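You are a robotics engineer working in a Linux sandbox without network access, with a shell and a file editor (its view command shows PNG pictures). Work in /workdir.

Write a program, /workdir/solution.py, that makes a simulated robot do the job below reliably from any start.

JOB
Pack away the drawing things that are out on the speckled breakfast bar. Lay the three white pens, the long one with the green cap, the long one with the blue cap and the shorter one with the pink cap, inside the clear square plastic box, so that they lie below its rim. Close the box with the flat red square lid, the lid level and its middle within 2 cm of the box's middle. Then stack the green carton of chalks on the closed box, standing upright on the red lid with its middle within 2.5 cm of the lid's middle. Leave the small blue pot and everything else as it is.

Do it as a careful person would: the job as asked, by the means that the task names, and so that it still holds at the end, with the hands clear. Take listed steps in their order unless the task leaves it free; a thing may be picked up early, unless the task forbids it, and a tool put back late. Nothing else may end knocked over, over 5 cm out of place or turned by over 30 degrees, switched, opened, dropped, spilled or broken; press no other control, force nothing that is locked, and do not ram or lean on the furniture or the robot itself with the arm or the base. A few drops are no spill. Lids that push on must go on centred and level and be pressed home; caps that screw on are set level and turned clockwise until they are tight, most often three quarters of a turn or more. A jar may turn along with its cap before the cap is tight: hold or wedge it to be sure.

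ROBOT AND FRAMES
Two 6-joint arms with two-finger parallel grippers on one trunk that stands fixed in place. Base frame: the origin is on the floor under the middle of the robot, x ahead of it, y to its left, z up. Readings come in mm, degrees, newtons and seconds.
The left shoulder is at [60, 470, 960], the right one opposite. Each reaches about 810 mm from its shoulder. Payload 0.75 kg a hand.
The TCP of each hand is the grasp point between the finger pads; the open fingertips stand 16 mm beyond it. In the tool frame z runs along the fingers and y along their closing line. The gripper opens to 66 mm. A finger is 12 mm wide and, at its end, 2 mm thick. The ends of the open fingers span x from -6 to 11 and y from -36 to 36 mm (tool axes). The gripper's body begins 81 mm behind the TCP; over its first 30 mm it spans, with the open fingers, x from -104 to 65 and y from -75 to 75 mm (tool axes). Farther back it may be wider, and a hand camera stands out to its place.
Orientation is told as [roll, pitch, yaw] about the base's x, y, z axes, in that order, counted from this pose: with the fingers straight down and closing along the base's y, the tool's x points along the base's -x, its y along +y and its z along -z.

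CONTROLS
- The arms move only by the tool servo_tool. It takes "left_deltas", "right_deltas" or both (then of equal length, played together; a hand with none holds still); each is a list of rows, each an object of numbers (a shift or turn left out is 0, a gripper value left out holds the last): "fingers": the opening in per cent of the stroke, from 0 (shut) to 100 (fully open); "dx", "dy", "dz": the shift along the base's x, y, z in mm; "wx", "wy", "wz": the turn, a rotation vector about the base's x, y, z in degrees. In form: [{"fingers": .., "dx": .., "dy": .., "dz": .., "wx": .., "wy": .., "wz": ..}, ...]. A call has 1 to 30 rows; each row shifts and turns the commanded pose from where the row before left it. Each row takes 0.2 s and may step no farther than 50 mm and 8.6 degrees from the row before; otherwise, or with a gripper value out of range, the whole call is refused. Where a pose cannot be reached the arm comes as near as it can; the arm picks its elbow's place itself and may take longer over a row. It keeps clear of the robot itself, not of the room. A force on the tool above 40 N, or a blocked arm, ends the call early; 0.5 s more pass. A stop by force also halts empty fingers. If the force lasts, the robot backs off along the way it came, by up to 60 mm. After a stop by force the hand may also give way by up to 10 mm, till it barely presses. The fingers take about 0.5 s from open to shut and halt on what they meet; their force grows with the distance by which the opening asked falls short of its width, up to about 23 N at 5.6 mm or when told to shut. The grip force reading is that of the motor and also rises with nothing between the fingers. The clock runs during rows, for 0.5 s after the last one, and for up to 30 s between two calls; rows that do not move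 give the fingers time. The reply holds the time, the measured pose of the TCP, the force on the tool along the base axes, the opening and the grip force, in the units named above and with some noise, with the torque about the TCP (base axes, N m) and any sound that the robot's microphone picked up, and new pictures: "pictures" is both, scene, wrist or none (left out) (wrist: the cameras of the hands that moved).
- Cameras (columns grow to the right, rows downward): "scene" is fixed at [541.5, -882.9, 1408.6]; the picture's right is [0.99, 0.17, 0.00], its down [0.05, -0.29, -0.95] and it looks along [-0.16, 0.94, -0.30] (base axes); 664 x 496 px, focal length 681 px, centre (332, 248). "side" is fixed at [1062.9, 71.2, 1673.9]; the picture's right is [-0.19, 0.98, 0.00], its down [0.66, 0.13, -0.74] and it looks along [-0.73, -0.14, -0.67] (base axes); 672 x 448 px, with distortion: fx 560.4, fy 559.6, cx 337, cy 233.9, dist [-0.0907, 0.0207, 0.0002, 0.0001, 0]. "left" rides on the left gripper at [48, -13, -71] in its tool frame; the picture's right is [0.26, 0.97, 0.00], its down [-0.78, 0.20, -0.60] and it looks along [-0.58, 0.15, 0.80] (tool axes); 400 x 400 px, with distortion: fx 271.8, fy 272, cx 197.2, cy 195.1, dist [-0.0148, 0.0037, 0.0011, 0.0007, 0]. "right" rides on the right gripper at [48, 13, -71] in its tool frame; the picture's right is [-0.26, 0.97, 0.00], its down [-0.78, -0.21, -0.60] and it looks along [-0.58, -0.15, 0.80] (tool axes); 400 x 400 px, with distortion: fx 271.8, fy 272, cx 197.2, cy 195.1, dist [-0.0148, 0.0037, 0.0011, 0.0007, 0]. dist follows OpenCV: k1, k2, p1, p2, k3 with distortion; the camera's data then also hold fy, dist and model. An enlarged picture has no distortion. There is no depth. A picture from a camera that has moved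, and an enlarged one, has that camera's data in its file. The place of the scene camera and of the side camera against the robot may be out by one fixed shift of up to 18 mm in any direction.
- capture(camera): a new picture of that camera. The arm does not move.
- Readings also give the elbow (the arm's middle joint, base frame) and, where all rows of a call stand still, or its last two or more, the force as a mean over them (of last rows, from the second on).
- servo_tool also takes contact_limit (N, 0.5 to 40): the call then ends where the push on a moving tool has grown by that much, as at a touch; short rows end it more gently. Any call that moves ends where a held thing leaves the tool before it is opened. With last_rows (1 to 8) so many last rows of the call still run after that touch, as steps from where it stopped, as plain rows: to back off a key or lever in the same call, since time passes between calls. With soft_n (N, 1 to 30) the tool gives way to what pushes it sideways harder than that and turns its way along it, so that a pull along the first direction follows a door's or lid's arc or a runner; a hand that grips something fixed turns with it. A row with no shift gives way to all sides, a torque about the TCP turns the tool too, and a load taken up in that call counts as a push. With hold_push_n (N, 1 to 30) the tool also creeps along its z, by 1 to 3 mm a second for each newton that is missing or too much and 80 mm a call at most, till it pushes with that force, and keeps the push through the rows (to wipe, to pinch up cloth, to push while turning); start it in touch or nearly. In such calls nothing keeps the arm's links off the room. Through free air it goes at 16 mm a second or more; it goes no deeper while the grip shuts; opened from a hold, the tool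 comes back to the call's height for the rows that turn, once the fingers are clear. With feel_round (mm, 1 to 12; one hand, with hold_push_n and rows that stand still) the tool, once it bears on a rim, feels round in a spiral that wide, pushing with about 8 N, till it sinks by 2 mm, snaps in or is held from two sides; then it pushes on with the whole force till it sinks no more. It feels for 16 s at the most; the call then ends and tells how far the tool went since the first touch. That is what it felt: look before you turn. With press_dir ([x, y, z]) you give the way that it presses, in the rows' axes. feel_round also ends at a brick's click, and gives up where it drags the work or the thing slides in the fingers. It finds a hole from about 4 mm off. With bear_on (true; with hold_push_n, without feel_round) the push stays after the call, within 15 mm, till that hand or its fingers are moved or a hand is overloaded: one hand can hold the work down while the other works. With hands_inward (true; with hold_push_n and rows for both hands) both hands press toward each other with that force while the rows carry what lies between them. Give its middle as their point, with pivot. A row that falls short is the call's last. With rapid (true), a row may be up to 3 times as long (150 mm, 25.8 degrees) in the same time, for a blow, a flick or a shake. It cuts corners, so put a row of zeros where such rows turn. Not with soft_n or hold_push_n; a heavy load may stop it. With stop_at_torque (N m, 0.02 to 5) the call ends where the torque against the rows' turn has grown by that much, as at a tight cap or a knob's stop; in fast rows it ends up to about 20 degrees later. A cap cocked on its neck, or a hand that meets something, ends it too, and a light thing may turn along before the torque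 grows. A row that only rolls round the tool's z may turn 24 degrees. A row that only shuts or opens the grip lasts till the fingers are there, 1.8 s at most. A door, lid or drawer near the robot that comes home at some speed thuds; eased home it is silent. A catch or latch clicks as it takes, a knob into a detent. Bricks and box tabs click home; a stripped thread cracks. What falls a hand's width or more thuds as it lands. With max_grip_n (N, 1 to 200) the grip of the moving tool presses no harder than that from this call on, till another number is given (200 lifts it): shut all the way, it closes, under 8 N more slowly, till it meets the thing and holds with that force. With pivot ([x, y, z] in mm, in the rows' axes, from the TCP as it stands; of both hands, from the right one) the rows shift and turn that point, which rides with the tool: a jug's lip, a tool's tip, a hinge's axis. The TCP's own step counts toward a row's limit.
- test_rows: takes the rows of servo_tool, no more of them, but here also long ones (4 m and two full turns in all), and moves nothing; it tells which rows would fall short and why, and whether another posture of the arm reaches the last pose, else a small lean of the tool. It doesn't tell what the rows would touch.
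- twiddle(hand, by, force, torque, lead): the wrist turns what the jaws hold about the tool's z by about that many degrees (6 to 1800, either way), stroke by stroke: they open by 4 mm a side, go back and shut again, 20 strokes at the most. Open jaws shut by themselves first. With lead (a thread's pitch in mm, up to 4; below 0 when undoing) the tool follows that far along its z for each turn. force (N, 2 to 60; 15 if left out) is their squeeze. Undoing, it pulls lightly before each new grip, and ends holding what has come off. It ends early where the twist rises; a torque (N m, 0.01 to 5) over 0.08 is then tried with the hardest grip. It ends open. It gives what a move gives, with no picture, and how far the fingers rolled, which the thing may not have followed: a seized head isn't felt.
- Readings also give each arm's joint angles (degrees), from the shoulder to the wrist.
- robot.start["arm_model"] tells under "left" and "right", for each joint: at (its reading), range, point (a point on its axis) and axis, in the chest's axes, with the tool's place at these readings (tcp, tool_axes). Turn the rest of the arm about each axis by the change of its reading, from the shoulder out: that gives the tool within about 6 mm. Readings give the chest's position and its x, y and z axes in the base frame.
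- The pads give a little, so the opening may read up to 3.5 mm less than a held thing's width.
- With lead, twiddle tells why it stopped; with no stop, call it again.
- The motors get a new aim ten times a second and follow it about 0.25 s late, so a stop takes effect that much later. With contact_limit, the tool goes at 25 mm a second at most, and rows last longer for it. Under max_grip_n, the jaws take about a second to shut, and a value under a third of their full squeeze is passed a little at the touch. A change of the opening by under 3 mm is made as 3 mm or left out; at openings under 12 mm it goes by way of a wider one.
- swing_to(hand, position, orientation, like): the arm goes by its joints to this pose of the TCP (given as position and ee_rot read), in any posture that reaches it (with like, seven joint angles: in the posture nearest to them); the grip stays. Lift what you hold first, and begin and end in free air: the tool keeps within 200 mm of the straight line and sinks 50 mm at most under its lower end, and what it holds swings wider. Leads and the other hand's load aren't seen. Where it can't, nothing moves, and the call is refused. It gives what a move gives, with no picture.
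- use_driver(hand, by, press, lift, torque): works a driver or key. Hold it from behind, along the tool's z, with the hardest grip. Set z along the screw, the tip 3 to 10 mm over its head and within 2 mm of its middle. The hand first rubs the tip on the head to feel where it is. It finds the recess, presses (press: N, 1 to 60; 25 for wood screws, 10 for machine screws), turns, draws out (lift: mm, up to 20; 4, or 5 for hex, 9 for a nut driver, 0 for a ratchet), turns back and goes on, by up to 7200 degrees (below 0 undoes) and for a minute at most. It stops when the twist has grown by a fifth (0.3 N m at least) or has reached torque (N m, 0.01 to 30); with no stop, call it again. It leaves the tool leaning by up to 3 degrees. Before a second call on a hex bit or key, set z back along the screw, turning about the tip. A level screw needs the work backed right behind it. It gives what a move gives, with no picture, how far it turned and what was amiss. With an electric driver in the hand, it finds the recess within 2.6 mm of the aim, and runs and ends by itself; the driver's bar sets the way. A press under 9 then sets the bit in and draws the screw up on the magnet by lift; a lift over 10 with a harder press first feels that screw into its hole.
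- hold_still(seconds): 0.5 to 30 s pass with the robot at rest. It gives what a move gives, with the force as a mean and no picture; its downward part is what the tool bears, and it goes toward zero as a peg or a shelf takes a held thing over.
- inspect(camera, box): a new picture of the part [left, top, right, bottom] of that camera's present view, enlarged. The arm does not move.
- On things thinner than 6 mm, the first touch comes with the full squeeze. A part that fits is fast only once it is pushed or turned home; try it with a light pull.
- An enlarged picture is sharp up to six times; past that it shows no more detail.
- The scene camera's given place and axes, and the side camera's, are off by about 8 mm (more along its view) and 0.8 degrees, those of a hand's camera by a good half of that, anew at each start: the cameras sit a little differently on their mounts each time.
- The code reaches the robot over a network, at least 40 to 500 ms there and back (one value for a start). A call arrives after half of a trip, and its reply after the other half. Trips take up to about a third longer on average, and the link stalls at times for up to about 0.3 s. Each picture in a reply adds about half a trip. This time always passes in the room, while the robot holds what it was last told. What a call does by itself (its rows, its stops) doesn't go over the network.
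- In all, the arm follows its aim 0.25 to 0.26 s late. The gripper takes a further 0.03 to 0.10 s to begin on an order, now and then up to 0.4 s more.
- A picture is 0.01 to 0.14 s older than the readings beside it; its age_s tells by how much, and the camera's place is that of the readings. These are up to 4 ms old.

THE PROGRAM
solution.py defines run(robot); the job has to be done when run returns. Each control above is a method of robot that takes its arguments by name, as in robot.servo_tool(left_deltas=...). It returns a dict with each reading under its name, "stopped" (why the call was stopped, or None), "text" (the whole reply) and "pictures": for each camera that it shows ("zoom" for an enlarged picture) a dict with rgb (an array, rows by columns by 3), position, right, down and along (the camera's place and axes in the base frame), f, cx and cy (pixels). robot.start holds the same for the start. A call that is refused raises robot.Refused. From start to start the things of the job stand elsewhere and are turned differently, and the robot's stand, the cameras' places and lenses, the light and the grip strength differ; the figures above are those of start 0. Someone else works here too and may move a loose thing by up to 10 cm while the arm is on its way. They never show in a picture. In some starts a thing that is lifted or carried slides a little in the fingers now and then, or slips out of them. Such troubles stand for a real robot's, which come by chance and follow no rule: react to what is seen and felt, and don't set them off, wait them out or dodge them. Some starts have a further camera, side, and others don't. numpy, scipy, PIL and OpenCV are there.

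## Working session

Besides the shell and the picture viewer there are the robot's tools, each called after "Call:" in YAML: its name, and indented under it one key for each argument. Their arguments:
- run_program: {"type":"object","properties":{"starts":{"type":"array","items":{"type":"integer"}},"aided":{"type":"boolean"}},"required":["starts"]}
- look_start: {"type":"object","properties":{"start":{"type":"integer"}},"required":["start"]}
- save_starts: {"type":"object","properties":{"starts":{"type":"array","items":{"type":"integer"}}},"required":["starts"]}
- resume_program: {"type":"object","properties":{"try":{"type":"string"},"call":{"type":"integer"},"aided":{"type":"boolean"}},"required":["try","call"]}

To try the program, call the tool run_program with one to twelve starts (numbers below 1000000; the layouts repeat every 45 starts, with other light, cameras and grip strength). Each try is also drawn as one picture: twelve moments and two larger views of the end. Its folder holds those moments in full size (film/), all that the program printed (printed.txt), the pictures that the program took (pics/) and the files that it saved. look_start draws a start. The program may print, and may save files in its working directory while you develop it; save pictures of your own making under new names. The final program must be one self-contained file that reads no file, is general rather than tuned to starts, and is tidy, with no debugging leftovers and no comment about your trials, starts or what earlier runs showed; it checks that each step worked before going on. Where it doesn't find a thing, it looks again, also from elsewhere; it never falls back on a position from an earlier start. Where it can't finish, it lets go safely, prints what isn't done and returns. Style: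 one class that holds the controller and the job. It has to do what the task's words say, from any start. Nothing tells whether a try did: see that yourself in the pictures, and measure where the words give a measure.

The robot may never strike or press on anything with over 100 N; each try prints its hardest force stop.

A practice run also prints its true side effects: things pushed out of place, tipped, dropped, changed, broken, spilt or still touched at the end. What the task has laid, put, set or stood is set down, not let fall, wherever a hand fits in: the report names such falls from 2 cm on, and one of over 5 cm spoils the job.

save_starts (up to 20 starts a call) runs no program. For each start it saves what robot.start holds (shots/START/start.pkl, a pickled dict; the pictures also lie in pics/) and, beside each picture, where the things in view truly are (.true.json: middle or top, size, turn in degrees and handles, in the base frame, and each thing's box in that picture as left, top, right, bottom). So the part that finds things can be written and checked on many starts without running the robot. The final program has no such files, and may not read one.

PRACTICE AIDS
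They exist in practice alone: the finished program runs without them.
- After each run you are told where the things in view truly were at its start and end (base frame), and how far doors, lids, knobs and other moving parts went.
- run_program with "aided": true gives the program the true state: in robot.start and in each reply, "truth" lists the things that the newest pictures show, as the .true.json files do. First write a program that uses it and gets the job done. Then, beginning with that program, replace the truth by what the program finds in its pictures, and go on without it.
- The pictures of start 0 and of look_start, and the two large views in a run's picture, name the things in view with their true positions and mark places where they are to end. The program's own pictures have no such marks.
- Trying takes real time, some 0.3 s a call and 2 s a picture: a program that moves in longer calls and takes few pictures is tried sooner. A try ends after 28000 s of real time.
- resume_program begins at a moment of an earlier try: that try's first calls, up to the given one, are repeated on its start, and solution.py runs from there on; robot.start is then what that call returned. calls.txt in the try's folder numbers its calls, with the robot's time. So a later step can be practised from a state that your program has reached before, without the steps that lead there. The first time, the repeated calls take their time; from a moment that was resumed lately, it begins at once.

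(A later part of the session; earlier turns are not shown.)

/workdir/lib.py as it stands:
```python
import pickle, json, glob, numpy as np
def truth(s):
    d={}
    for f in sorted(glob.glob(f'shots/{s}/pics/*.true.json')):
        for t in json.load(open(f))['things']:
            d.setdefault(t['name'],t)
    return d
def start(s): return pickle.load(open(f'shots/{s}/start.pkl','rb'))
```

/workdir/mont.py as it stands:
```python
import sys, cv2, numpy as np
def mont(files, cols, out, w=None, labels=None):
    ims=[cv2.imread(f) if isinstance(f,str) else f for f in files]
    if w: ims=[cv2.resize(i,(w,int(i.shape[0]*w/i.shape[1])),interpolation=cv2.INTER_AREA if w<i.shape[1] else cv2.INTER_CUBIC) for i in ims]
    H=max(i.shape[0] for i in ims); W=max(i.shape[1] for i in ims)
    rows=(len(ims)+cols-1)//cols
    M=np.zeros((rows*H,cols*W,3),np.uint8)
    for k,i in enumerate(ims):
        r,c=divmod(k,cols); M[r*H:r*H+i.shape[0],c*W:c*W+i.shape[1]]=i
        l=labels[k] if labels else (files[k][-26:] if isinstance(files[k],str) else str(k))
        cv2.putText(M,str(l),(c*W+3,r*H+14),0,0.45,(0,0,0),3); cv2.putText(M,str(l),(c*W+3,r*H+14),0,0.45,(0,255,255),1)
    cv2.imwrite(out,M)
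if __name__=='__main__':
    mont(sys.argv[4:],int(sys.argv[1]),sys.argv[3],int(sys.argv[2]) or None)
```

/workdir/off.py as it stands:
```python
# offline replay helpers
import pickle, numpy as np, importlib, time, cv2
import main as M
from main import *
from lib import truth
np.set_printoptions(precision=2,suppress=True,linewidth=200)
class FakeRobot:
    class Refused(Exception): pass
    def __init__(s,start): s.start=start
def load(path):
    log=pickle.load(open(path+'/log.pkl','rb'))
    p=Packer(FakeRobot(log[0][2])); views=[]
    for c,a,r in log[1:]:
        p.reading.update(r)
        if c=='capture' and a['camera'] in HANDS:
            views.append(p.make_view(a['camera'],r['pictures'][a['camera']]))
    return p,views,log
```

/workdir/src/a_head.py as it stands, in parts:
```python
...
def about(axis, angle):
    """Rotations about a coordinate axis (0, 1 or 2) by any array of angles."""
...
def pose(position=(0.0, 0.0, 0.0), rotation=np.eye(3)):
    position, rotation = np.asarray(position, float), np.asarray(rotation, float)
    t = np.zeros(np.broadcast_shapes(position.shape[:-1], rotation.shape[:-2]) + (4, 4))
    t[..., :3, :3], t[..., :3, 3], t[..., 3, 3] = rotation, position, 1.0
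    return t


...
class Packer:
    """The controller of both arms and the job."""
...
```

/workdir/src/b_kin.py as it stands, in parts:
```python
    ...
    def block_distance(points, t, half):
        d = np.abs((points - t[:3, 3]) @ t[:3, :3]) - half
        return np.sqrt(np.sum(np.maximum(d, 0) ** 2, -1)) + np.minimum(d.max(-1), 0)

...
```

View /workdir/v/f.png

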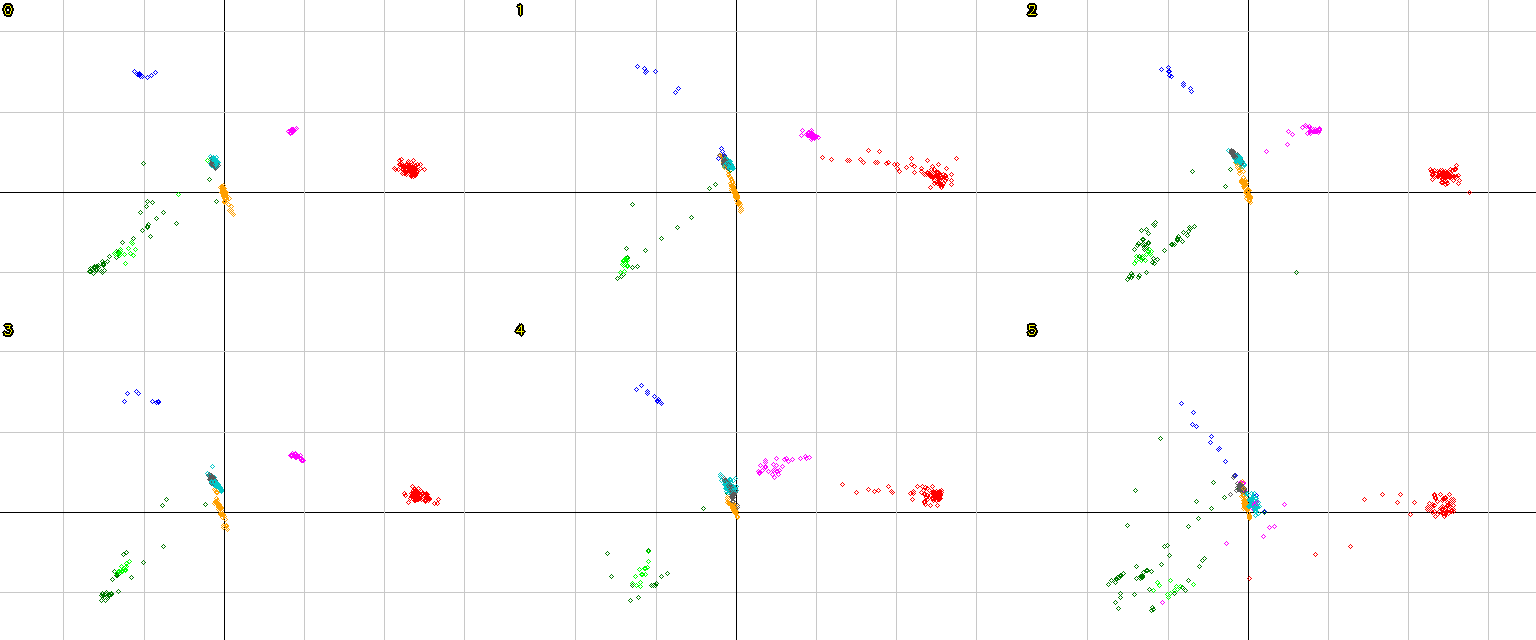

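```bash
cd /workdir; cat > t_v.py <<'EOF'
from off import *
from mont import mont
ims=[];lab=[]
for s in (2,6,9,12):
    p,V=pickle.load(open(f'v/prep{s}.pkl','rb'))
    for k in (0,5,8,13): ims.append(V[k].rgb[...,::-1].copy()); lab.append(f'{s}:{k}')
mont(ims,4,'v/f.png',labels=lab)
EOF
python3 t_v.py
```

```text
(no output)
```

View /workdir/v/f.png

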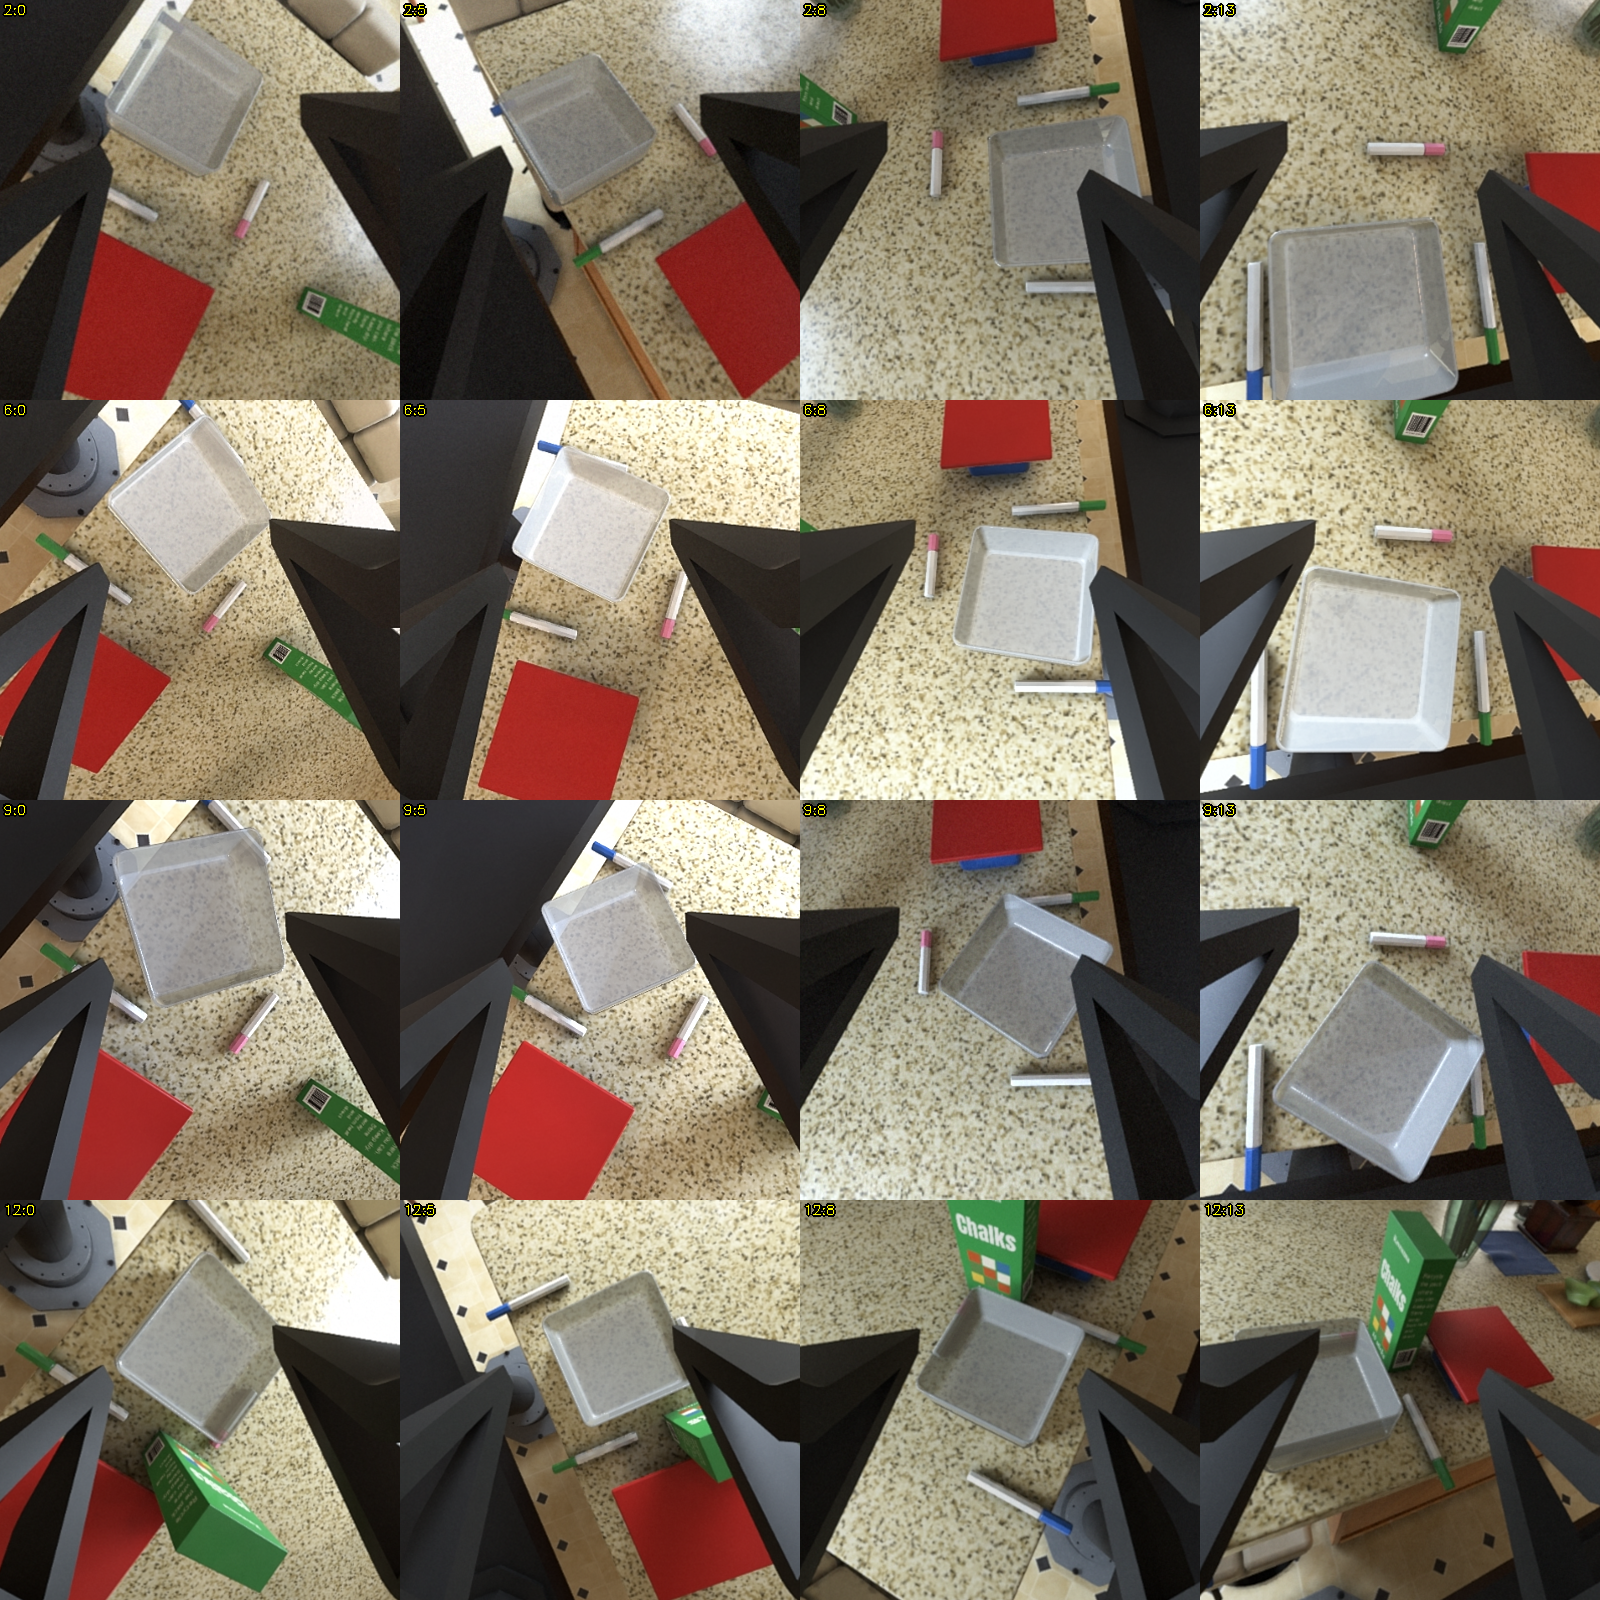

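```bash
cd /workdir; cat > t_lay.py <<'EOF'
from off import *
for s in range(30):
    T=truth(s); L=np.array(T['food box lid']['centre'][:2]); o=f'{s:2d} lid {L}'
    for n in ('food box','chalks box'): o+=f" | {n[:4]} {np.array(T[n]['centre'][:2])-L} {T[n]['yaw']:.0f}" if n in T else ' | ?'
    b=T['food box']; bp=pose(b['centre'],about(2,b['yaw']))
    for n,d,l in (('green felt pen',[1,0,0],60),('blue felt pen',[1,0,0],60),('pink marker pen',[0,1,0],40)):
        if n in T:
            P=np.array(T[n]['centre'])+np.array([-l,0,l])[:,None]*d; o+=f' {n[0]} {np.round(Packer.block_distance(P,bp,np.array([75,75,35]))).astype(int)}'
    print(o)
EOF
python3 t_lay.py
```

```text
 0 lid [450. -50.] | food [-52. 231.] 98 | chal [205. 146.] 0 g [42 30 38] b [76 68 59] p [67 71 77]
 1 lid [ 400. -100.] | food [-14. 258.] -11 | chal [182. 212.] 0 g [91 75 63] b [78 28 32] p [55 48 40]
 2 lid [ 400. -300.] | food [-67. 270.] -178 | chal [290. 121.] 0 g [73 74 76] b [28 26 24] p [96 90 91]
 3 lid [ 400. -350.] | food [-64. 232.] 167 | chal [170. 112.] 0 g [53 40 26] b [56 54 68] p [101  92  83]
 4 lid [ 400. -250.] | food [-11. 261.] -7 | chal [192. 157.] 0 g [93 74 67] b [76 28 31] p [48 42 37]
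 5 lid [ 450. -300.] | food [-33. 260.] -175 | chal [224. 178.] 0 g [75 60 65] b [54 39 34] p [60 52 56]
 6 lid [ 400. -300.] | food [-39. 263.] 81 | chal [267. 201.] 0 g [84 74 65] b [51 23 32] p [78 72 66]
 7 lid [450. -50.] | food [-19. 230.] -167 | chal [193. 241.] 0 g [76 24 30] b [92 77 63] p [31 35 44]
 8 lid [ 450. -350.] | food [-22. 240.] -160 | chal [259. 127.] 0 g [84 32 36] b [90 70 49] p [42 27 40]
 9 lid [ 400. -300.] | food [-44. 246.] -36 | chal [279. 174.] 0 g [88 53 21] b [82 33 35] p [91 67 44]
10 lid [ 400. -300.] | food [-57. 247.] 122 | chal [183. 242.] 0 g [69 25 48] b [78 46 20] p [81 58 57]
11 lid [450. -50.] | food [-14. 228.] 172 | chal [276. 210.] 0 g [66 42 34] b [91 58 64] p [47 42 36]
12 lid [ 450. -350.] | food [  1. 237.] -90 | chal [ 71. 111.] 0 g [85 44 42] b [94 60 58] p [24 24 24]
13 lid [ 400. -350.] | food [-10. 244.] -168 | chal [192. 149.] 0 g [88 40 43] b [84 64 52] p [32 24 32]
14 lid [ 400. -300.] | food [-16. 237.] -11 | chal [170. 267.] 0 g [73 54 42] b [86 47 53] p [53 46 38]
15 lid [ 400. -300.] | food [-34. 248.] -164 | chal [277. 198.] 0 g [72 35 50] b [74 57 41] p [54 42 52]
16 lid [400.   0.] | food [ -6. 257.] -81 | chal [267. 242.] 0 g [95 55 57] b [76 49 40] p [38 21 27]
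17 lid [450. -50.] | food [-50. 234.] 180 | chal [226. 187.] 0 g [45 39 39] b [65 61 61] p [75 75 75]
18 lid [ 400. -300.] | food [-43. 229.] 175 | chal [170. 279.] 0 g [47 38 32] b [70 62 67] p [73 70 66]
19 lid [450. -50.] | food [-16. 247.] 110 | chal [228. 143.] 0 g [92 41 40] b [86 65 45] p [45 20 32]
20 lid [450. -50.] | food [-24. 222.] 90 | chal [236. 119.] 0 g [56 27 27] b [88 73 73] p [49 49 49]
21 lid [ 400. -300.] | food [-27. 247.] 24 | chal [292. 189.] 0 g [87 36 41] b [87 62 38] p [55 29 39]
22 lid [ 450. -150.] | food [-51. 235.] 14 | chal [244. 250.] 0 g [49 28 42] b [79 65 50] p [63 64 73]
23 lid [ 400. -100.] | food [-68. 250.] -100 | chal [184. 236.] 0 g [67 56 46] b [38 40 50] p [106  99  92]
24 lid [ 400. -100.] | food [ -1. 269.] 88 | chal [165. 180.] 0 g [103  77  75] b [78 28 25] p [41 28 27]
25 lid [ 400. -200.] | food [-37. 228.] -4 | chal [250. 233.] 0 g [49 36 32] b [75 63 67] p [66 63 61]
26 lid [ 400. -300.] | food [-12. 263.] 9 | chal [241. 107.] 0 g [93 59 64] b [67 43 33] p [47 26 32]
27 lid [ 400. -350.] | food [-65. 254.] -2 | chal [159. 102.] 0 g [62 60 58] b [40 40 42] p [94 92 90]
28 lid [ 400. -100.] | food [-42. 263.] 83 | chal [221. 137.] 0 g [81 73 65] b [47 26 33] p [79 73 69]
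29 lid [ 400. -300.] | food [-50. 238.] 157 | chal [239. 223.] 0 g [72 48 25] b [67 34 55] p [93 77 62]
```

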